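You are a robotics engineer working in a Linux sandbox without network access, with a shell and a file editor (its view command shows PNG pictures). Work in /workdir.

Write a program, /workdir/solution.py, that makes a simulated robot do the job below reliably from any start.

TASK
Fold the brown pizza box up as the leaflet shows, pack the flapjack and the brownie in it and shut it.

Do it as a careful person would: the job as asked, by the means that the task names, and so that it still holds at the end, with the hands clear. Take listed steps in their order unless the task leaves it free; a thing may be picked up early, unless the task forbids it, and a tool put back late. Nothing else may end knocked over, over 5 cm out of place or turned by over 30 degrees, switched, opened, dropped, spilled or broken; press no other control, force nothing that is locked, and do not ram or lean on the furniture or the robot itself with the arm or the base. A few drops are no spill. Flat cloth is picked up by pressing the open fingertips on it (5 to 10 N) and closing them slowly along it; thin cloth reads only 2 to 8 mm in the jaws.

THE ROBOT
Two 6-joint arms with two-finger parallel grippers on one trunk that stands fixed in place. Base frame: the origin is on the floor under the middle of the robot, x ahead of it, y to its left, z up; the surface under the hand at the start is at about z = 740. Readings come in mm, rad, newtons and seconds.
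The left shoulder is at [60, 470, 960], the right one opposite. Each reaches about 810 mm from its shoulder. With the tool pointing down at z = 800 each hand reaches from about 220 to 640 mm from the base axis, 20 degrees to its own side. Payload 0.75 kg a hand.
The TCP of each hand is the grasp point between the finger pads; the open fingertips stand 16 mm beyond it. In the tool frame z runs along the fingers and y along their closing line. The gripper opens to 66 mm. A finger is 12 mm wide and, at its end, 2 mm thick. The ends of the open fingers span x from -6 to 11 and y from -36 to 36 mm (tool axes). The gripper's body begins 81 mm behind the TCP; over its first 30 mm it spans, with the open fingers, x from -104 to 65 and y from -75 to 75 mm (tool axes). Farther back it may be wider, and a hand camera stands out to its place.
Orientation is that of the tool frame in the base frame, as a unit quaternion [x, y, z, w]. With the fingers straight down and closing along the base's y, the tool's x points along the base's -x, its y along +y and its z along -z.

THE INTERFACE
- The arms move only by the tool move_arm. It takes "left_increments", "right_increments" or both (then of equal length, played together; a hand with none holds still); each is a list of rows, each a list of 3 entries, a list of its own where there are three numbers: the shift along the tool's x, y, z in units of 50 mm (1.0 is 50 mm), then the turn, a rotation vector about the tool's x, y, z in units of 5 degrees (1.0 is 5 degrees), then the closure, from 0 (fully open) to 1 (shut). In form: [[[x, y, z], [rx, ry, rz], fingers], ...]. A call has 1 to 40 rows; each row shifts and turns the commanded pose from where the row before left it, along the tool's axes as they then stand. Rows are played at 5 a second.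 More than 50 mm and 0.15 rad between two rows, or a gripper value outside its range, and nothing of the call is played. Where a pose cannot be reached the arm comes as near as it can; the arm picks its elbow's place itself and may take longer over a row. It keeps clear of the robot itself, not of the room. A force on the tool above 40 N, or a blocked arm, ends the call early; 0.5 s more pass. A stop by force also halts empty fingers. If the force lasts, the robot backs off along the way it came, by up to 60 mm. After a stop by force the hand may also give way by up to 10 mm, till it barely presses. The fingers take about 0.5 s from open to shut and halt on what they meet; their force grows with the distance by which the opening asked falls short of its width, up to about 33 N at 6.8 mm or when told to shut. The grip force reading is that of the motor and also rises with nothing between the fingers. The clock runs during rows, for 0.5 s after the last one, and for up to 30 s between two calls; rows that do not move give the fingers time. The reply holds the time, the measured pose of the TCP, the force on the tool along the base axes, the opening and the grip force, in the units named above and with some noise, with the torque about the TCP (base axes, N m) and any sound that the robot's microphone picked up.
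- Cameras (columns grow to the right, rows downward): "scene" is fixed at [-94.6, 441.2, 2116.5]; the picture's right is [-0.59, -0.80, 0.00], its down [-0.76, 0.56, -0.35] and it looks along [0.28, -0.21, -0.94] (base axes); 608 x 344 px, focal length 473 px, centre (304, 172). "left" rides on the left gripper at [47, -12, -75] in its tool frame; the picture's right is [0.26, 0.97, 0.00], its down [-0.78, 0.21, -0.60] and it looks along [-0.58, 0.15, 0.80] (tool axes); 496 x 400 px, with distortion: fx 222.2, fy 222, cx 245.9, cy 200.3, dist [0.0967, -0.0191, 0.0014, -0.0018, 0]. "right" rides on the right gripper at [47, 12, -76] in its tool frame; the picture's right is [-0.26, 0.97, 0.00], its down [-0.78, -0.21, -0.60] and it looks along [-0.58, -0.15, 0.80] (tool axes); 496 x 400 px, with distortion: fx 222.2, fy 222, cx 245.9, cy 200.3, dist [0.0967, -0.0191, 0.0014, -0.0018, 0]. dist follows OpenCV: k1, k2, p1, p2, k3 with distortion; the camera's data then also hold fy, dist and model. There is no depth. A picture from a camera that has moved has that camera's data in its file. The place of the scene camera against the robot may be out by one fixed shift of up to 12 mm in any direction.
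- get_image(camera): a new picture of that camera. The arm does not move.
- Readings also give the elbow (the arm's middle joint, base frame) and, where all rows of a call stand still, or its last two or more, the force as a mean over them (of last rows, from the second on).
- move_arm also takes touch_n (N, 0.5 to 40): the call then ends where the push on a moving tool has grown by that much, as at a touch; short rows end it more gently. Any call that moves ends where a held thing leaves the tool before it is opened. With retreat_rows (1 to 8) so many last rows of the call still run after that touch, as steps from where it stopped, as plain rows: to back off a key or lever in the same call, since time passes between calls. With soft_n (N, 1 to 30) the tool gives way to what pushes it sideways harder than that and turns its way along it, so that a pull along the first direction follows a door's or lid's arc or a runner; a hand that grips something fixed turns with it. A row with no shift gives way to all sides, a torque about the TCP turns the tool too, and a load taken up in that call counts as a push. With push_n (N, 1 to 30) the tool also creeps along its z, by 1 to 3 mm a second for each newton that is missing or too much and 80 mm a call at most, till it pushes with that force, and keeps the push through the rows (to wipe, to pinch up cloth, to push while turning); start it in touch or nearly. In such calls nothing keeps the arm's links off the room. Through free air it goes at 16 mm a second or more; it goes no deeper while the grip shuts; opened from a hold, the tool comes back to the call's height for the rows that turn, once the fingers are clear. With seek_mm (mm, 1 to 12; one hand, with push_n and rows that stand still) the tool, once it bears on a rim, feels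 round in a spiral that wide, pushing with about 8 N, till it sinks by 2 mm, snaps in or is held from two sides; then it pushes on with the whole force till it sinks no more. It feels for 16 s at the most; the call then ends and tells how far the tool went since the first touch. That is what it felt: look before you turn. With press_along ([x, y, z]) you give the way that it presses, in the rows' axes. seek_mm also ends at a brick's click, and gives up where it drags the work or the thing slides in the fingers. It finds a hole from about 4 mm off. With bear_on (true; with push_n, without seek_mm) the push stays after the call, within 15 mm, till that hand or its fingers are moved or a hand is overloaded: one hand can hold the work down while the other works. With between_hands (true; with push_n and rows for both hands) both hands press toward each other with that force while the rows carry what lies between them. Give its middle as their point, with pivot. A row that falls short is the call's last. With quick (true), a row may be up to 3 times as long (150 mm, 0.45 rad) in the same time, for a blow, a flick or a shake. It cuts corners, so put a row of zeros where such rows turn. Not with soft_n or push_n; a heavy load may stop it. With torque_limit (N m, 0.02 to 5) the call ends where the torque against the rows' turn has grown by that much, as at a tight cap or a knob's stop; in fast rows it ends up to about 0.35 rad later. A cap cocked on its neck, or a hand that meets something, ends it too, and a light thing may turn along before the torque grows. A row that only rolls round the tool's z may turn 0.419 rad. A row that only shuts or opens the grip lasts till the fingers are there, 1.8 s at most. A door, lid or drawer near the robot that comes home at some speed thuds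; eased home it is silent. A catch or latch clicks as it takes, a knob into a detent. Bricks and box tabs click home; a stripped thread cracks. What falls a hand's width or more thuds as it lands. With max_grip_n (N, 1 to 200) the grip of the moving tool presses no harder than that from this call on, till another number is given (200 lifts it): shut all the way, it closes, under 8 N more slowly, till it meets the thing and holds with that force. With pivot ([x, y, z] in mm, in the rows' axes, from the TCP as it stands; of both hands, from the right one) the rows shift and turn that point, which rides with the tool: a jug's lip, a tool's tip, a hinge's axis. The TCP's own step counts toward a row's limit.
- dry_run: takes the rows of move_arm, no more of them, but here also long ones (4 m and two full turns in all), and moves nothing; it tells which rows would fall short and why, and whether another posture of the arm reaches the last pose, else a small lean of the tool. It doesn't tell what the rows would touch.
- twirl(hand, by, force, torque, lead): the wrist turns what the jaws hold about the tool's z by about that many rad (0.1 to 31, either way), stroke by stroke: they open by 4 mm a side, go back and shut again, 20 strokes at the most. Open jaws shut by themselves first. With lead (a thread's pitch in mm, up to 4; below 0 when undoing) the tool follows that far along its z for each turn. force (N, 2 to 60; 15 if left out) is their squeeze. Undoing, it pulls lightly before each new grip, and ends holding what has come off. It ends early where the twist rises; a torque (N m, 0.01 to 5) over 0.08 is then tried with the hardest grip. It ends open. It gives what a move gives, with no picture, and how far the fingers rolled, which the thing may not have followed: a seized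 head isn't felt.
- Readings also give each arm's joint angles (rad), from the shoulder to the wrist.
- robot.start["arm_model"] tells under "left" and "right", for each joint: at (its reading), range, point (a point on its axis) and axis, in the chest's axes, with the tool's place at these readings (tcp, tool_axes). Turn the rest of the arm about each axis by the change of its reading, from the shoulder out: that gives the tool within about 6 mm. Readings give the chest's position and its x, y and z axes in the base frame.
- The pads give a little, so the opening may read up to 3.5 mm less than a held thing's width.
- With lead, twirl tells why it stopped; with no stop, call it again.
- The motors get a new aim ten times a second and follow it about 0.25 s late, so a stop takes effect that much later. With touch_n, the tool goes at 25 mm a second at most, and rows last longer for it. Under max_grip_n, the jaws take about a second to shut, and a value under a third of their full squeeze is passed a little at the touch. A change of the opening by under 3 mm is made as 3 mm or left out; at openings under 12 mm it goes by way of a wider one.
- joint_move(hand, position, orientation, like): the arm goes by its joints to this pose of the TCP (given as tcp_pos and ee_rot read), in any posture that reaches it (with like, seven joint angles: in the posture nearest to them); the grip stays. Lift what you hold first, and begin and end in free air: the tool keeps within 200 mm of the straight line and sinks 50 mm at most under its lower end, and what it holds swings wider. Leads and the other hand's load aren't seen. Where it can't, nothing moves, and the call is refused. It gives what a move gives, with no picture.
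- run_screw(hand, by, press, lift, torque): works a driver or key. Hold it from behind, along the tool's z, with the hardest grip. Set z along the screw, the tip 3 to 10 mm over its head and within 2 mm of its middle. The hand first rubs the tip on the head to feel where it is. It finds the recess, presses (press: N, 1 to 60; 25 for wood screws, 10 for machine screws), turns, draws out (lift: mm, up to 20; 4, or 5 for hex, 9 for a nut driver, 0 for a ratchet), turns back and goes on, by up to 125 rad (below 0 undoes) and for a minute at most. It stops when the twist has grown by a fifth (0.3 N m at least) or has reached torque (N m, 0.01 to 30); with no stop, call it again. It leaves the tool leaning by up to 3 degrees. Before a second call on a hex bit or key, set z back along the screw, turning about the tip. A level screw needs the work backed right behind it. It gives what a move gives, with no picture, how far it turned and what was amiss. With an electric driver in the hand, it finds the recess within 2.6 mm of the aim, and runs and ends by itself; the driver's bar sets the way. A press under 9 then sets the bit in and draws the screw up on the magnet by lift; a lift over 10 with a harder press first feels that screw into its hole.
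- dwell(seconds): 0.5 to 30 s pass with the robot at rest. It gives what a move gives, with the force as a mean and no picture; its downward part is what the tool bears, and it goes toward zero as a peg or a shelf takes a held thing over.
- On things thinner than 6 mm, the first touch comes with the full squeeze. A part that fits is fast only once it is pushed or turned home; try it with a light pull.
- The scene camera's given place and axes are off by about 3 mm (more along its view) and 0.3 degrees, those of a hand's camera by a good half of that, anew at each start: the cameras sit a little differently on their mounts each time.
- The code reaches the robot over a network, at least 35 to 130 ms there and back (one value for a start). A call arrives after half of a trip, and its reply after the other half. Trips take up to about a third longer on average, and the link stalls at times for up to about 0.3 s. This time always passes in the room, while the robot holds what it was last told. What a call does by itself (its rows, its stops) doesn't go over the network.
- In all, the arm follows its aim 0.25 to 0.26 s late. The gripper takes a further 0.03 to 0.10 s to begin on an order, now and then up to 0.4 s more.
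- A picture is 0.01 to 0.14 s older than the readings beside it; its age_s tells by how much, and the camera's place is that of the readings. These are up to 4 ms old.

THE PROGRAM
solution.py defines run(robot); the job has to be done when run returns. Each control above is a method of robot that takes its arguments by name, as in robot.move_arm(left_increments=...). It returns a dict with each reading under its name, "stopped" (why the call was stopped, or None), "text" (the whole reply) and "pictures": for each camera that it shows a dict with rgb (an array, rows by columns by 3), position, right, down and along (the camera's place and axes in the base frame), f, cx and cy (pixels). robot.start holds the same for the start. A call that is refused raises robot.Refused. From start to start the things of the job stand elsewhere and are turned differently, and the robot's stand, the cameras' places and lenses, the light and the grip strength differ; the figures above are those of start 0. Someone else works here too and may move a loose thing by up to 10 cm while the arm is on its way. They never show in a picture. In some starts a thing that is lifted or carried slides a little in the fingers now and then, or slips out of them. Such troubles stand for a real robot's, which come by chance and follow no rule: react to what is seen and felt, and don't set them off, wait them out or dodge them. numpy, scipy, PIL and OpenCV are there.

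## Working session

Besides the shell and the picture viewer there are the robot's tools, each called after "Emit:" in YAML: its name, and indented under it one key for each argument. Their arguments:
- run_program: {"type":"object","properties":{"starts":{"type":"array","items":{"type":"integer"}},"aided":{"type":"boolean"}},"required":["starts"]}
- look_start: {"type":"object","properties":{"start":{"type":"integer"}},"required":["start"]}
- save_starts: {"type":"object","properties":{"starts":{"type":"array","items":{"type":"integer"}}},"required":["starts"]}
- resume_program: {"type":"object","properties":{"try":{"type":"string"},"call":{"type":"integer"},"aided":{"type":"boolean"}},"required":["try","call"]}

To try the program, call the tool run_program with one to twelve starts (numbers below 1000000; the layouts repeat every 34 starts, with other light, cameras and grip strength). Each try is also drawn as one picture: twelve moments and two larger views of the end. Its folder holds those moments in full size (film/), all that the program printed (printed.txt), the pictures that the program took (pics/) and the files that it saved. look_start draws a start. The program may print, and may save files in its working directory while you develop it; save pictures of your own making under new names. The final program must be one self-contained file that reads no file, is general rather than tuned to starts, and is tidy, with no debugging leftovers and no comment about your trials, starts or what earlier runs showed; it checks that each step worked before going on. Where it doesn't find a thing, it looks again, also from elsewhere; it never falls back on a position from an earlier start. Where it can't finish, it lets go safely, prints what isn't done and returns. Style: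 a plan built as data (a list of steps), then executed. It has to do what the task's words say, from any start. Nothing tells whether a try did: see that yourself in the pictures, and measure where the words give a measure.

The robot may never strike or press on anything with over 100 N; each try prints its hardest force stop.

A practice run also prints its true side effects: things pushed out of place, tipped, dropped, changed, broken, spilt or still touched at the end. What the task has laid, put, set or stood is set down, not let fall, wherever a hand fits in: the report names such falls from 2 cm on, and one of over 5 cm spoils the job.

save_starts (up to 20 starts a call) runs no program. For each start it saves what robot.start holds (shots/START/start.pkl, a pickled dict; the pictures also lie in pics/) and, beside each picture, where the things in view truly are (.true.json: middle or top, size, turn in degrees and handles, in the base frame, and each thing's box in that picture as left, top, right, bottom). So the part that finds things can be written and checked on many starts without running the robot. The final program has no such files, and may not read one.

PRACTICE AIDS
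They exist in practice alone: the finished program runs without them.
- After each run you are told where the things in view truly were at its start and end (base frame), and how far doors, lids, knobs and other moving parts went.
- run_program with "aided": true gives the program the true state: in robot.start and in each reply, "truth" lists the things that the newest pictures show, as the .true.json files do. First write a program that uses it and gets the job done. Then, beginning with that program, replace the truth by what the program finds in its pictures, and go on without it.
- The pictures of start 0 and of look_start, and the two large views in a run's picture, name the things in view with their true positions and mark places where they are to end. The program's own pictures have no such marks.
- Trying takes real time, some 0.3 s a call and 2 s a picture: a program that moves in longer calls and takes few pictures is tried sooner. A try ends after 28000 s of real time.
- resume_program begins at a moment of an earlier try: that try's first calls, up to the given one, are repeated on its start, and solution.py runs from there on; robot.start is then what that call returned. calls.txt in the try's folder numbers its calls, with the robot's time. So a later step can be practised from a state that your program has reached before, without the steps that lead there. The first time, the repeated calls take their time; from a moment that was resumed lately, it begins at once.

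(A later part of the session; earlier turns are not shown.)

```bash
cd /workdir; ls; wc -l src/*
```

```text
dev
log.txt
pics
py
runs
shots
solution.py
src
start0
   116 src/a_geometry.py
   208 src/b_arm.py
   158 src/c_box.py
   334 src/d_vision.py
   248 src/e_rig.py
   184 src/f_roles.py
   468 src/g_steps.py
   134 src/h_plan.py
   129 src/i_look.py
    63 src/j_move.py
   270 src/k_bars.py
    92 src/l_run.py
  2404 total
```

```bash
cd /workdir; cat src/a_geometry.py src/b_arm.py
```

```text
"""Fold the pizza box as its leaflet shows, pack the two bars in it and shut it.

Lengths are in mm, angles in degrees, forces in N. Poses are 4 x 4 matrices.
"""
import itertools
import re
from contextlib import suppress
from copy import copy
from dataclasses import dataclass, replace

import cv2
import numpy as np
from scipy import ndimage, optimize
from scipy.sparse import coo_matrix
from scipy.sparse.csgraph import dijkstra
from scipy.spatial import cKDTree
from scipy.spatial.distance import cdist
from scipy.spatial.transform import Rotation

TABLE = 740.0                          # height of the table top
PLATE_FRONT, PLATE_TOP, PLATE_END = 175.0, 850.0, 675.0      # the robot's mounting plate, with some room round it


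class Trouble(Exception):
    """A step did not work."""


# ---------------------------------------------------------------- geometry

inv = np.linalg.inv
norm = np.linalg.norm


def sin(degrees):
    return np.sin(np.radians(degrees))


def cos(degrees):
    return np.cos(np.radians(degrees))


def atan(y, x):
    return np.degrees(np.arctan2(y, x))


def acos(x):
    return np.degrees(np.arccos(np.clip(x, -1, 1)))


def wrap(degrees, period=360):
    return (degrees + period / 2) % period - period / 2


def unit(v):
    return v / (norm(v, axis=-1, keepdims=True) + 1e-12)


def shift(x=0.0, y=0.0, z=0.0):
    xyz = np.stack(np.broadcast_arrays(x, y, z), -1)
    m = np.tile(np.eye(4), xyz.shape[:-1] + (1, 1))
    m[..., :3, 3] = xyz
    return m


def turn(axis, degrees):
    i, j = {'x': (1, 2), 'y': (2, 0), 'z': (0, 1)}[axis]
    m = np.tile(np.eye(4), np.shape(degrees) + (1, 1))
    m[..., i, i] = m[..., j, j] = cos(degrees)
    m[..., j, i] = sin(degrees)
    m[..., i, j] = -m[..., j, i]
    return m


def frame(position, axes):
    m = shift(*position)
    m[:3, :3] = axes
    return m


def on_table(x, y, yaw):
    return shift(x, y, TABLE) @ turn('z', yaw)


def place_of(pose):
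    """x, y and yaw of a pose that lies on the table."""
    return np.array([pose[0, 3], pose[1, 3], atan(pose[1, 0], pose[0, 0])])


def from_vector(v):
    """The pose given by a shift and a rotation vector."""
    return frame(v[:3], Rotation.from_rotvec(v[3:], degrees=True).as_matrix())


def to_vector(pose):
    return np.r_[pose[:3, 3], Rotation.from_matrix(pose[:3, :3]).as_rotvec(degrees=True)]


def apply(pose, points):
    return points @ np.swapaxes(pose[..., :3, :3], -1, -2) + pose[..., None, :3, 3]


def between(a, b, mm, degrees):
    """Poses from just after a up to b, no farther apart than given."""
    v = to_vector(inv(a) @ b)
    count = int(np.ceil(max(norm(v[:3]) / mm, norm(v[3:]) / degrees, 1e-3)))
    return [a @ from_vector(v * k / count) for k in range(1, count + 1)]


def grid(*axes):
    return np.stack(np.meshgrid(*axes, indexing='ij'), -1).reshape(-1, len(axes)).astype(float)


def pointing(azimuth, tilt, roll=0.0):
    """Fingers lean toward the azimuth, away from straight down; at roll 0 the jaws close across that way."""
    return turn('z', azimuth) @ turn('y', 180 - tilt) @ turn('z', roll)


# ---------------------------------------------------------------- the arms

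OPEN = 66.0
FULL_GRIP = 200
TIP = shift(5, 0, 16)                  # between the finger ends, from the TCP; all hand poses are of this point
AXES = 'zyyzyz'
LIMITS = np.array([[-120, -95, 15, -168, 27, -168], [120, 70, 168, 168, 119, 168]])  # the wrist stays bent one way
REACH = 601.0                          # shoulder to wrist
STIFFNESS = 1.3                        # N for each mm that the fingers are off their aim, roughly
SAG = np.array([0, -.15, -.17, -.34, -.17, 0])        # degrees per N m of the arm's own weight
GIVE = np.array([.63, .26, .27, .57, .54, 2.9])       # degrees per N m of load
MOST_GIVE = 5.6                                       # with more, the arm counts as blocked
PLAY = np.array([.24, .04, .14, .19, .17, .34])       # degrees by which friction holds a joint back ...
PLAY_PER_WEIGHT = np.array([0, .09, .13, 0, 0, 0])    # ... and more per N m that it bears

# The hand as balls (x, y, z, radius). The fingers' y counts from their pads.
FINGER_BALLS = np.array([[0, 1, -6, 6], [-2, 3, -22, 10], [-5, 6, -45, 16], [-8, 10, -72, 22]], float)
FINGER_CORNERS = np.array([[6, -1, 1], [6, 4, 1], [-6, -1, 1], [19, 28, -55], [14, 45, -90], [-35, -1, -90],
                           [-35, 45, -90]], float)
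BODY_BALLS = np.array([[x, y, -115, 27] for x in (-21, 3) for y in (-55, -19, 19, 55)]
                      + [[42, y, -107, 24] for y in (-10, 10)]
                      + [[-62, 0, -142, 36], [-98, 0, -142, 36]]
                      + [[-8, 0, z, 38] for z in (-160, -195, -228)], float)
FOREARM_BALLS = np.array([[0, 0, z, 36] for z in range(0, 290, 40)], float)
UPPER_ARM_BALLS = 5


def hand_balls(gap):
    finger = FINGER_BALLS + [0, gap / 2, 0, 0]
    return np.vstack([finger, finger * [1, -1, 1, 1], BODY_BALLS])


UPPER_HAND = hand_balls(0)[:, 2] < -30
ARM = slice(len(UPPER_HAND), None)     # the balls of forearm and upper arm


def placed(pose, balls):
    centres = apply(pose, balls[..., :3])
    return np.concatenate([centres, np.broadcast_to(balls[..., 3:], centres.shape[:-1] + (1,))], -1)


def thinned(balls, cell):
    return balls[np.unique(np.round(balls[:, :3] / cell), axis=0, return_index=True)[1]]


def apart(a, b):
    """The gap between each of the balls a and the nearest of the balls b."""
    flat = a.reshape(-1, 4)
    gaps = [(cdist(some[:, :3], b[:, :3]) - b[:, 3]).min(1) for some in np.array_split(flat, len(flat) // 2000 + 1)]
    return (np.concatenate(gaps) - flat[:, 3]).reshape(a.shape[:-1])


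@dataclass
class Way:
    """A waypoint of one hand."""
    pose: np.ndarray
    gap: float = OPEN
    load: tuple = (0, 0, 0)            # the force that the fingers are to exert there
    pace: float = 20                   # mm a row
    rest: int = 0                      # rows to stand still there

    def within(self, pose):
        return replace(self, pose=pose @ self.pose, load=pose[:3, :3] @ self.load)


class Arm:
    """Kinematics and compliance of one arm. Joint angles are true ones, and alike for both sides."""

    def __init__(self, name, start):
        self.name = name
        self.side = 1 if name == 'left' else -1
        model = start['arm_model'][name]
        point = np.array(model['point'])
        self.shoulder = point[1] + np.round(start['chest position'])
        upper = point[3] - point[1]
        self.upper, self.fore = norm(upper), norm(point[5] - point[3])
        self.bend = atan(norm(upper[:2]), upper[2]) - np.degrees(model['at'][1])
        self.hand = shift(z=norm(model['tcp'] - point[5])) @ TIP
        self.offset = np.zeros(6)      # true minus read joint angles
        self.seat = np.eye(4)          # takes the arm from where it should be mounted to where it is
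        self.lean = np.zeros(6)        # the way that each joint last turned
        self.load = np.zeros(3)
        self.read(start)
        self.gap = OPEN if self.width > OPEN - 3 else self.width
        self.mount = inv(self.read_tip) @ camera_pose(start['pictures'][name])   # as the robot takes it to be
        self.camera = self.mount       # as it is found to be
        self.sync()

    def frames(self, q):
        """The frames of the six joints and of the fingertips."""
        links = [shift(), shift(self.upper * sin(self.bend), 0, self.upper * cos(self.bend)),
                 shift(z=self.fore), shift(), shift(), self.hand]
        frames = [self.seat @ shift(*self.shoulder)]
        for j, link in enumerate(links):
            joint = frames.pop() @ turn(AXES[j], q[..., j])
            frames += [joint, joint @ link]
        return frames

    def forward(self, q):
        return self.frames(q)[-1]

    def solve(self, tip):
        """Joint angles for these poses, and how far inside the arm's range they lie (about in mm)."""
        wrist = inv(self.seat) @ tip @ inv(self.hand)
        w = wrist[..., :3, 3] - self.shoulder
        out, far = norm(w[..., :2], axis=-1), norm(w, axis=-1)
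        azimuth, rise = atan(w[..., 1], w[..., 0]), atan(w[..., 2], out)
        excess = self.upper ** 2 - self.fore ** 2
        lift = 90 - self.bend - rise - acos((far ** 2 + excess) / (2 * self.upper * far))
        pitch = 90 - rise + acos((far ** 2 - excess) / (2 * self.fore * far))
        m = turn('y', -pitch) @ turn('z', -azimuth) @ wrist
        q = np.stack([azimuth, lift, pitch - lift, atan(m[..., 1, 2], m[..., 0, 2]),
                      acos(m[..., 2, 2]), atan(m[..., 2, 1], -m[..., 2, 0])], -1)
        return q, np.minimum(self.slack(q), np.minimum(REACH - far, out - 170))

    @staticmethod
    def slack(q):
        housing = np.maximum(88 - q[..., 4], 125 - np.abs(q[..., 5]))   # it meets the forearm
        return 2 * np.minimum(np.minimum(q - LIMITS[0], LIMITS[1] - q).min(-1), housing)

    def balls(self, q, gap):
        """The hand, then forearm and upper arm, as balls."""
        frames = self.frames(q)
        upper = np.array([[0, 0, z, 45] for z in np.linspace(0, self.upper, UPPER_ARM_BALLS)])
        return np.concatenate([placed(frames[-1], hand_balls(gap)), placed(frames[2], FOREARM_BALLS),
                               placed(frames[1], upper)], -2)

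    def read(self, reply):
        axes = Rotation.from_quat(reply[self.name + '_ee_rot']).as_matrix()
        self.read_tip = frame(reply[self.name + '_tcp_pos'], axes) @ TIP
        self.q = self.solve(self.seat @ self.read_tip)[0] + self.offset
        self.tip = self.forward(self.q)
        self.width, self.force = reply[self.name + '_grip_width'], np.array(reply[self.name + '_wrist_force'])

    @property
    def holds_bar(self):
        return self.gap == 0 and 40 < self.width < 57

    def sync(self):
        """Take the place that the unloaded arm has got to as the one that it was sent to."""
        self.goal, self.load = self.q, np.zeros(3)
        self.sent = self.command(self.goal)

    def command(self, q):
        """The TCP pose to ask for, so that the soft joints come to rest at q under the present load."""
        frames = self.frames(q)
        at = np.array([f[:3, 3] for f in frames])
        axes = np.array([f[:3, 'xyz'.index(a)] for f, a in zip(frames, AXES)])

        def torque(point, force, joints):
            return (np.cross(point - at[:6], force) * axes).sum(1) * (np.arange(6) < joints) / 1000

        weight = (torque((at[1] + at[2]) / 2, [0, 0, -7.8], 2) + torque((at[2] + at[3]) / 2, [0, 0, -7.8], 4)
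                  + torque(apply(frames[6], np.array([[-5, 0, -136]]))[0], [0, 0, -8.8], 6))
        give = GIVE * torque(at[6], self.load, 6)
        give /= max(1, abs(give).max() / MOST_GIVE)
        ahead = SAG * weight + give + self.lean * (PLAY + PLAY_PER_WEIGHT * abs(weight))
        return inv(self.seat) @ self.forward(q - self.offset + ahead) @ inv(TIP)

    def aim(self, q):
        """The TCP pose and the opening to ask for, with q as the next goal."""
        self.lean = np.clip(self.lean + (q - self.goal) / .11, -1, 1)
        self.goal = q
        return self.command(q), self.gap

    def aims(self, ways):
        """The aims that lead through the waypoints on straight lines."""
        aims = []
        for way in ways:
            poses = between(self.forward(self.goal), way.pose, way.pace, 6)
            loads = np.linspace(self.load, way.load, len(poses) + 1)[1:]
            self.gap = way.gap
            for pose, self.load in zip(poses, loads):
                q, slack = self.solve(pose)
                if slack < -10 or abs(q - self.goal).max() > 40:
                    raise Trouble(f'the {self.name} hand cannot reach')
                aims.append(self.aim(q))
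            aims += aims[-1:] * way.rest
        return aims

    def brace(self, load, count):
        """So many aims by which the hand stays where it is and comes to exert that force."""
        aims = []
        for self.load in np.linspace(self.load, load, count + 1)[1:]:
            aims.append(self.aim(self.goal))
        return aims

    def rows(self, pose, gap, count):
        """So many rows for move_arm that lead from the last aim to this one."""
        whole, rows = to_vector(inv(self.sent) @ pose), []
        for k in range(count):
            step = to_vector(inv(from_vector(whole * k / count)) @ from_vector(whole * (k + 1) / count))
            rows.append([(step[:3] / 50).tolist(), (step[3:] / 5).tolist(), float(1 - gap / OPEN)])
        self.sent = pose
        return rows

    def swing(self, a, b):
        """Joint angles on the straight way in joint space from just after a up to b."""
        tips = self.forward(np.linspace(a, b, 9))[:, :3, 3]
        count = max(norm(np.diff(tips, axis=0), axis=1).max() * 8 / 44, norm(b - a) / 8.5, 1)
        return np.linspace(a, b, int(np.ceil(count)) + 1)[1:]


def camera_pose(picture):
    return frame(picture['position'], Rotation.from_matrix(
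        np.array([picture['right'], picture['down'], picture['along']]).T).as_matrix())
```

```bash
cd /workdir; cat src/g_steps.py
```

```text
# ---------------------------------------------------------------- the steps

SIDES = {'right': 1, 'left': -1}
FRONT = ('front wall', 'wall top', 'inner wall')
FRONT_EARS = ('right front ear', 'left front ear')
WALLS = ('right wall', 'left wall')
LID = ('back wall', 'lid', 'flap', 'right wing', 'left wing')
SPRING_BACK = .585                     # a crease that is held for SETTING seconds keeps this share of its angle
SETTING = 7
HOVER = 100.0
TILTS = (15, 28, 40)                   # of fingers that press on card; leaning farther, they slide


def leaning(lean, side, flip):
    """Fingers down, leaning toward x and toward y; the jaws close along x."""
    return turn('y', -lean) @ turn('x', side) @ pointing(0, 0, 90 * flip)


def rear_tip(hand, gap):
    """The lowest corner of the rear finger of a leaning hand, in the hand's own frame."""
    return shift(-5 * np.sign(round(hand[2, 0], 1)), -np.sign(hand[0, 1]) * gap / 2)


def on_arc(angle, radius, height=0.0):
    """x and z of a point on a panel that is folded up by the angle, in the frame of its crease."""
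    return -radius * cos(angle), height + radius * sin(angle)


def push(angle, inward, onward):
    """A force on a panel that is folded up by the angle: toward its crease, and round it."""
    return inward * cos(angle) + onward * sin(angle), 0, onward * cos(angle) - inward * sin(angle)


def within(pose, **beats):
    return {beat: [way.within(pose) for way in ways] for beat, ways in beats.items()}


def pressing(spots):
    """Roles that hold the box down with shut fingers on one of the spots."""
    for spot, azimuth, tilt, roll in itertools.product(spots, range(0, 360, 45), TILTS, range(0, 360, 90)):
        above, near, on = (shift(*spot, z) @ pointing(azimuth, tilt, roll) for z in (HOVER, CARD + 9, CARD))
        yield Role({'hold': [Way(above, 0), Way(near, 0), Way(on, 0, -3 * UP, pace=3), Way(on, 0, -12 * UP, rest=2)],
                    'let go': [Way(on, 0, -6 * UP), Way(near, 0, pace=5), Way(above, 0)]}, cost=(tilt / 25) ** 2)


def pinch(angles, panel, side, u, v, tilt, flip):
    """The hand astride an upright panel at a point of the blank; a tilt above zero points it toward the lid."""
    part = shift(z=-TABLE) @ BOX.parts(BOX.state(angles))[BOX.names.index(panel)]
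    return part @ shift(side * u, v, CARD / 2) @ turn('z', 90 + side * (90 - tilt)) @ turn('y', 90) @ turn('z', 90 * flip)


def standing_walls(angles):
    return [(wall, side) for wall, side in zip(WALLS, SIDES.values()) if angles[wall] > 70]


def wall_grips(angles, places, tilts):
    """Poses astride the side walls that stand."""
    for (wall, side), v, tilt, flip in itertools.product(standing_walls(angles), places, tilts, (1, -1)):
        yield pinch(angles, wall, side, 86.5 + 32 + abs(tilt) / 8, v, tilt, flip)


def taking(pose, gap=44):
    return [Way(shift(z=65) @ pose, gap), Way(pose, gap, rest=1), Way(pose, 0, rest=3)]


def leaving(pose, gap=30):
    return [Way(pose, gap, rest=2), Way(shift(z=65) @ pose, gap)]


def check_pinch(hand):
    if not 1 < hand.arm.width < 6:
        raise Trouble(f'the {hand.arm.name} hand has no card in it')


class Step:
    title = ''
    order = ()                         # of the beats of all its parts
    touched = ()                       # the panels that the leading hand may touch
    course = [{}]                      # angles that the box goes through; the last are the result
    mishaps = []                       # angles that it may be left with instead
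    supports = np.zeros((0, 2))        # points in the box's frame that need the table under them
    focus = (0, 0)                     # the point from above which the result shows

    def parts(self, angles):
        """The roles for the leading hand; then for each part of the other hand its roles, what they touch,
        and through how many stages of the course they stay, if not through all."""
        raise NotImplementedError

    def make_ready(self, rig, later):
        """Do one thing that has to come first, and tell whether there was any."""
        return False

    def perform(self, rig, *hands):
        raise NotImplementedError

    def done(self, rig):
        raise NotImplementedError


class Crease(Step):
    """Lift a flat panel by its edge, and bend it so far over that it springs back to the angle wanted."""
    order = ('hold', 'touch', 'push', 'flick', 'reach', 'bend', 'back', 'let go')

    def __init__(self, panel, length, angle, least, carried=()):
        self.title, self.panel, self.length = f'fold up the {panel}', panel, length
        self.angle, self.least, self.peak, self.reached = angle, least, angle / SPRING_BACK, None
        self.touched, self.crease = (panel, *carried), BOX.panels[panel].crease
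        self.course = [{panel: a} for a in (60, 120, self.peak)] + [{panel: angle} | dict.fromkeys(carried, -30)]
        self.mishaps = [{panel: a} | dict.fromkeys(carried, 0) for a in (0, 20, 40, 65)]
        self.supports = apply(self.crease, np.array([[-length - 10, 0, 0], [100, 0, 0]]))[:, :2]
        self.focus = self.supports[1]

    def parts(self, angles):
        spots = apply(self.crease, grid([90, 115, 140], [0], [0]))[:, :2]
        return [(self.lifting(angles.get(self.panel, 0), side, flip) for side in (-35, -25, -15, 15, 25, 35)
                 for flip in (1, -1)), (pressing(spots), ())]

    def lifting(self, start, side, flip):
        hand, edge, radius = leaning(9, side, flip), self.length, self.length - 12

        def at(x, z, gap=OPEN, **more):
            return Way(shift(x, 0, z) @ hand @ inv(rear_tip(hand, gap)), gap, **more)

        def on_face(angle, force, gap=22, **more):
            return at(*on_arc(angle - atan(CARD / 2, radius), radius, CARD / 2), gap, load=push(angle, 0, force), **more)

        def under_edge(angle):
            x, z = on_arc(angle, edge)
            return at(x + 1, max(z - 14, 1), load=(4, 0, 1.5 * (z > 15)), pace=6)

        outside, rest, beats = -edge - 11, self.peak * SPRING_BACK, {}
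        above = at(outside, HOVER - 10)
        if start < 10:
            beats = dict(
                touch=[above, at(outside, 12), at(outside, 0, load=(0, 0, -6), pace=4, rest=1)],
                push=[at(outside + 2, 0, load=(0, 0, -2)), at(-edge, 0, load=(0, 0, -2), pace=3),
                      at(-edge, 0, load=push(0, 9, 0)), at(-edge, 0, load=push(0, 17, 0), rest=1)],
                flick=[at(*on_arc(a, edge), load=push(a, 17, min(5.5, a / 1.8))) for a in np.linspace(0, 50, 9)])
            above, start = at(*on_arc(42, edge + 30)), 20
        arc = [under_edge(a) for a in (15, 25, 35, 45, 60, 75) if a > min(start - 12, 50)]
        return Role(within(
            self.crease, **beats,
            reach=[above, at(outside - 4, 40), at(outside, on_arc(max(start - 12, 0), edge)[1] / 2 + 1, pace=10)],
            bend=arc + [on_face(88, 4, rest=1)] + [on_face(a, 4, pace=8) for a in np.linspace(88, self.peak - 12, 7)[1:]]
            + [on_face(self.peak, 4, pace=4, rest=1)],
            back=[on_face(a, 0) for a in np.linspace(self.peak, rest, 6)[1:]]
            + [on_face(rest - 24, 0, 44), at(on_arc(rest - 24, radius)[0], HOVER - 10, 44)]), cost=abs(abs(side) - 22) / 6)

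    def finger(self, hand):
        """At what angle about the crease the rear fingertip is, and how far from the crease."""
        tip = inv(hand.frame @ self.crease) @ hand.arm.tip
        x, _, z = (tip @ rear_tip(tip, hand.arm.gap))[:3, 3] - [0, 0, CARD / 2]
        return atan(z, -x) + atan(CARD / 2, np.hypot(x, z)), np.hypot(x, z)

    def perform(self, rig, hand, holder):
        holder.hold_down(27)
        if 'flick' in hand.role.beats:
            hand.come('touch')
            hand.feel('touch', UP)
            if hand.feel('push', self.crease[:3, 0], holder) > 9:
                raise Trouble('the finger rode over the edge')
            hand.play('flick', holder)
            if not 5 < self.finger(hand)[0] < 110:
                raise Trouble('the finger slipped off the edge')
        else:
            hand.come('reach')
        hand.play('reach', holder)
        hand.play('bend', holder)
        for force in range(6, 25, 2):
            if self.finger(hand)[0] > self.peak - 2:
                break
            load = self.crease[:3, :3] @ push(self.peak, 0, force)
            hand.follow([replace(hand.role.beats['bend'][-1], load=load)], holder)
        rig.wait(SETTING)
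        self.reached = self.finger(hand)[0]
        hand.play('back', holder)
        holder.play('let go')

    def done(self, rig):
        angle = rig.room.box.angles[self.panel]
        if self.reached and self.angle / 2 < angle < self.least:
            self.peak = min(self.reached + (self.angle - angle) / SPRING_BACK, self.peak + 8, 168)
        self.reached = None
        return angle >= self.least


class Ear(Step):
    """Pinch an ear from above and twist it in."""
    order = ('hold', 'take', 'twist', 'back', 'let go')
    peak = 151

    def __init__(self, side, end):
        self.panel, self.side, self.end = f'{side} {end} ear', SIDES[side], 1 if end == 'back' else -1
        self.title, self.touched, self.twisted = f'fold in the {self.panel}', (self.panel,), False
        self.wall = f'{side} wall'
        self.course = [{self.panel: a, self.wall: 90} for a in (self.peak, 88)]
        self.mishaps = [{self.panel: a} for a in (-45, -15, 15)]

    def parts(self, angles):
        spots = grid([-45 * self.side], [-180, -40, 40, 130])
        return [(self.twisting(angles, tilt, flip) for tilt in (-15, 0, 15) for flip in (1, -1)), (pressing(spots), ())]

    def twisting(self, angles, tilt, flip):
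        def at(angle, wall=91):
            return pinch({self.panel: angle, self.wall: wall}, self.panel, self.side, 86.5 + 34, self.end * (88.3 + 44),
                         tilt, flip)

        start = angles[self.panel]
        return Role({'take': taking(at(start, angles[self.wall]), 58),
                     'twist': [Way(at(a), 0) for a in np.linspace(start, self.peak, 16)[1:]],
                     'back': [Way(at(a), 0) for a in np.linspace(self.peak, 88, 6)[1:]] + leaving(at(88))}, abs(tilt) / 2)

    def perform(self, rig, hand, holder):
        holder.hold_down(18)
        hand.come('take')
        hand.play('take')
        check_pinch(hand)
        hand.play('twist')
        rig.wait(SETTING)
        check_pinch(hand)
        self.twisted = True
        hand.play('back')
        holder.play('let go')

    def done(self, rig):
        return self.twisted and rig.room.box.angles[self.panel] > 55


class RaiseFront(Step):
    """Tip the box up by a side wall, put a finger under the front and fold that up at its lowest crease."""
    title = 'fold up the front wall'
    order = ('take', 'tip', 'under', 'lower', 'hold', 'fold', 'back', 'let go')
    touched = FRONT
    course = [{'front wall': a} for a in (20, 92, 48)]
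    mishaps = [{'front wall': a} for a in (0, 15, 30)]
    supports = np.array([[0, -150.]])
    focus = (0, -40)

    def parts(self, angles):
        return [(self.folding(side, flip) for side in (-30, -15, 0, 15, 30) for flip in (1, -1)),
                (map(self.tipping, wall_grips(angles, (-20, 10, 40), (-40, -20, 0))), WALLS),
                (pressing(grid([-25, 25], [0, 35])), ())]

    @staticmethod
    def tipping(grip):
        lid_end = shift(y=372)
        return Role({'take': taking(grip), 'tip': [Way(lid_end @ turn('x', -4.5) @ inv(lid_end) @ grip, 0, pace=6)],
                     'lower': [Way(shift(z=2) @ grip, 0, pace=6)] + leaving(shift(z=2) @ grip, 44)})

    @staticmethod
    def folding(side, flip):
        def at(x, z, lean, **more):
            hand = leaning(lean, side, flip)
            return Way(shift(x, 0, z) @ hand @ inv(rear_tip(hand, OPEN)), **more)

        return Role(within(
            BOX.panels['front wall'].crease,
            under=[at(-175, 60, 50), at(-165, 8, 50), at(-100, 8, 50, pace=10), at(-95, 18, 50, pace=10)],
            fold=[at(*on_arc(a, r), lean, pace=10)
                  for a, r, lean in ((25, 95, 45), (45, 92, 35), (60, 90, 25), (75, 90, 15), (92, 90, 10))],
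            back=[at(*on_arc(a, r), 10) for a, r in ((70, 90), (45, 105), (42, 150))] + [at(-130, 140, 10)]),
            cost=abs(side) / 8)

    def perform(self, rig, hand, lifter, holder):
        hand.come('under')
        lifter.come('take')
        lifter.play('take')
        check_pinch(lifter)
        lifter.play('tip')
        check_pinch(lifter)
        hand.play('under')
        lifter.play('lower')
        holder.hold_down(20, look=False)
        hand.play('fold')
        rig.wait(3)
        hand.play('back')
        holder.play('let go')

    def done(self, rig):
        return rig.room.box.angles['front wall'] > 36


class RollFront(Step):
    """Roll the inner wall over the front ears, then squeeze and rock it till its tabs click into the base."""
    title = 'roll the inner wall over and lock it'
    order = ('hold', 'roll', 'clasp', 'let go', 'squeeze', 'rock', 'leave')
    touched = FRONT + FRONT_EARS
    course = [dict(zip(FRONT, (90, 80, 100))) | dict.fromkeys(FRONT_EARS + WALLS, 90)]
    mishaps = [dict(zip(FRONT, angles)) for angles in ((48, 0, 0), (52, 30, 15), (52, 54, 32), (55, 50, 60))]
    focus = (0, -40)

    def parts(self, angles):
        return [(self.rolling(side, flip) for side in (-20, -10, 0, 10, 20) for flip in (1, -1)),
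                (pressing(grid([-25, 25], [35, 70])), ())]

    @staticmethod
    def rolling(side, flip):
        def ahead(x, z, lean, load=(0, 0, 0), pace=8):
            return Way(shift(x, 0, z) @ leaning(lean, side, flip) @ shift(y=-flip * OPEN / 2), OPEN, load, pace)

        def astride(x, z, lean, gap, **more):
            return Way(shift(x, 0, z) @ leaning(lean, side, flip), gap, **more)

        over = [ahead(*on_arc(90 + a, 24, 58.6), 25 if a < 30 else 15, np.add(push(90 + a, 0, 6), (2, 0, 0)))
                for a in range(20, 121, 20)]
        return Role(within(
            BOX.panels['front wall'].crease,
            roll=[ahead(-110, 140, 25), ahead(-95, 70, 25, pace=20), ahead(-50, 75, 25, (2, 0, 0)),
                  ahead(-3, 82.6, 25, (4, 0, 0)), *over, ahead(28, 36, 8, (0, 0, -4)), ahead(28, 28, 4, (0, 0, -3))],
            clasp=[astride(8, 24, 0, 40, rest=1), astride(13, 26, 0, 29, rest=1)],
            squeeze=[astride(7, 24, -15, 29, pace=3), astride(7, 24, -15, 0, load=(0, 0, -4), rest=3)],
            rock=[astride(x, 24, lean, 0, load=(0, 0, -4), rest=2)
                  for lean, x in ((-10, 5), (-5, 4), (0, 3.5), (4, 3.5), (-5, 3), (-12, 1))],
            leave=[astride(3.5, 24, 0, 0)] + leaving(astride(3.5, 24, 0, 0).pose, OPEN)), cost=abs(side) / 4)

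    def perform(self, rig, hand, holder):
        holder.hold_down(22)
        hand.come('roll')
        rig.heard = ''
        hand.play('roll', holder)
        hand.play('clasp', holder)
        holder.play('let go')
        rig.room.box.expect_angles(self.course[-1], 5)
        rig.go_home(holder.arm)
        hand.play('squeeze')
        for _ in range(4):
            hand.play('rock')
            if 'click' in rig.heard:
                break
        hand.play('leave')

    def done(self, rig):
        return rig.room.box.angles['front wall'] > 80


class RaiseLid(Step):
    """Pinch a wing and swing the lid up about the back wall's crease, so that it stays partly raised."""
    title = 'raise the lid'
    order = ('hold', 'take', 'swing', 'back', 'let go')
    touched = LID
    peak, rest = 72, 28
    course = [{'back wall': peak, 'lid': 6}, {'back wall': rest, 'lid': 0}]
    mishaps = [{'back wall': 0, 'lid': 0}]
    focus = (0, 150)

    def parts(self, angles):
        grips = itertools.product(SIDES, (215, 245, 275), (-45, -30, -15), (1, -1))
        return [(self.swinging(angles, *grip) for grip in grips), (pressing(grid([-30, 30], [-20, 25])), ())]

    def swinging(self, angles, side, v, tilt, flip):
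        def at(angle):
            return pinch(angles | {'back wall': angle, 'lid': angle / 12}, wing, SIDES[side], 82 + 29, v, tilt, flip)

        wing, start = f'{side} wing', angles['back wall']
        free = at(self.rest)
        return Role({'take': taking(at(start)),
                     'swing': [Way(at(a), 0, pace=12) for a in np.linspace(start, self.peak, 10)[1:]],
                     'back': [Way(at(a), 0) for a in np.linspace(self.peak, self.rest, 5)[1:]]
                     + [Way(free, 30, rest=2), Way(free @ shift(z=-70), 30)]}, abs(tilt + 30) / 10)

    def perform(self, rig, hand, holder):
        holder.hold_down(20)
        hand.come('take')
        hand.play('take')
        check_pinch(hand)
        hand.play('swing')
        rig.wait(SETTING)
        hand.play('back')
        holder.play('let go')

    def done(self, rig):
        return rig.room.box.angles['back wall'] > 17


def on_lid(back_wall, lid, along, off=0.0):
    """The point so far along the lid from its crease and so far off its outer face."""
    pose = (shift(0, 91.5, CARD / 2) @ turn('x', back_wall) @ shift(y=57) @ turn('x', lid)
            @ shift(0, along, -CARD / 2 - off))
    return shift(*pose[:3, 3])


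class Shut(Step):
    """One hand pushes the lid up and over; the other curls the flap in behind the front wall and presses the lid home."""
    title = 'shut the lid'
    order = ('take', 'raise', 'free', 'lower', 'catch', 'block', 'curl', 'tuck', 'press', 'off', 'leave')
    touched = LID
    course = [{'back wall': b, 'lid': a} for b, a in ((60, 10), (90, 24), (90, 45))] + [
        {'back wall': 89, 'lid': 92, 'flap': 87, 'right back ear': 90, 'left back ear': 90}]
    mishaps = [{'back wall': b, 'lid': a}
               for b, a in ((27, 0), (46, 12), (48, 35), (55, 55), (85, 45), (85, 65), (88, 78))]
    stages = ((45, 8, 145, 60), (62, 11, 142, 58), (80, 14, 139, 55), (90, 23, 136, 50), (90, 36, 122, 47),
              (90, 50, 108, 50), (90, 62, 95, 55))     # back wall, lid, where on the lid to push, tilt of the fingers
    steadied = 114                     # till the lid has swung so far, the other hand holds the box

    def parts(self, angles):
        return [(self.pushing(min(angles['back wall'], 88), angles['lid'], side, roll)
                 for side in range(-40, 41, 10) for roll in range(0, 360, 45)),
                (map(self.steadying, wall_grips(angles, (-35, -27, -20), (30, 38, 46, 54))), WALLS, 2),
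                ((self.tucking(side, flip) for side in (-20, -10, 0, 10, 20) for flip in (1, -1)), LID)]

    @staticmethod
    def steadying(grip):
        return Role({'take': [Way(grip @ shift(z=-90), 30), Way(grip, 30, rest=2), Way(grip, 0, (0, 0, -2), rest=3)],
                     'free': [Way(grip, 26, rest=2), Way(grip @ shift(z=-145), 26)]})

    def pushing(self, back_wall, lid, side, roll):
        def at(point, tilt, **more):
            return Way(point @ turn('x', -tilt) @ turn('y', side) @ pointing(-90, 0, roll), 0, **more)

        stages = [(b, max(a, min(lid, 62)), along, tilt) for b, a, along, tilt in self.stages if b > back_wall]
        ways = [at(on_lid(*pose), tilt, pace=10) for *pose, tilt in stages]
        steadied = sum(b + a <= self.steadied for b, a, *_ in stages)
        return Role({
            'raise': [at(on_lid(back_wall, lid, stages[0][2], 45), stages[0][3])] + ways[:steadied],
            'lower': ways[steadied:],
            'block': [at(on_lid(90, 62, 80, 20), 55), at(shift(0, 125, 100), 50), at(shift(0, 125, 45), 35),
                      at(shift(0, 96, 45), 30, pace=10)],
            'leave': [at(shift(0, 125, 45), 30), at(shift(0, 135, HOVER + 20), 30)]}, cost=abs(side) / 8)

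    @staticmethod
    def tucking(side, flip):
        def at(short, tilt, gap, onward=0, down=0):
            upper = on_lid(90, 90 - short, 143.5)
            return Way(upper @ turn('z', 90) @ leaning(tilt, side, flip) @ shift(y=-flip * gap / 2), gap,
                       (0, onward, -down), pace=8)

        first = at(25, 18, 53, 0, 2)
        return Role({
            'catch': [Way(shift(0, -60, 75) @ first.pose, 53), Way(shift(0, -6, 22) @ first.pose, 53), first],
            'curl': [at(24, 27, 46, 2, 2), replace(at(22, 35, 39, 3, 3), rest=1)],
            'tuck': [at(16, 41, 39, 3, 3), at(12, 44, 39, 3, 3), at(12, 25, 50, 0, 3), at(11, 12, OPEN, 0, 3)],
            'press': [at(5, 10, OPEN, 0, 4), at(0, 10, OPEN, 0, 6)],
            'off': [at(3, 10, OPEN), replace(at(28, 10, OPEN), pace=20)]}, cost=abs(side) / 4)

    def perform(self, rig, pusher, steadier, tucker):
        steadying = len(pusher.role.beats['raise']) > 1
        if steadying:
            steadier.come('take')
            steadier.play('take')
            check_pinch(steadier)
        pusher.come('raise', look=not steadying)
        if steadying:
            pusher.play('raise')
            rig.wait(4)
            steadier.play('free')
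        pusher.play('lower')
        rig.room.box.expect_angles({'back wall': 90, 'lid': 62}, 5)
        tucker.come('catch')
        pusher.frame = tucker.frame
        tucker.play('catch')
        pusher.play('block')
        for beat in ('curl', 'tuck', 'press'):
            tucker.play(beat, pusher)
            if tucker.lag[2] > 12 or tucker.arm.width > tucker.arm.gap + 8:
                raise Trouble('the flap did not go in')
        rig.wait(8)
        tucker.play('off')
        pusher.play('leave')

    def done(self, rig):
        """Only a slanting view shows whether the lid is all the way down."""
        box = rig.room.box
        if box.angles['back wall'] + box.angles['lid'] > 160:
            box.expect_angles(self.course[-1], 3)
            inspect(rig, [{'lid': 88}], beside=260 * box.pose[:2, 1])
        return box.angles['back wall'] + box.angles['lid'] > 173
```

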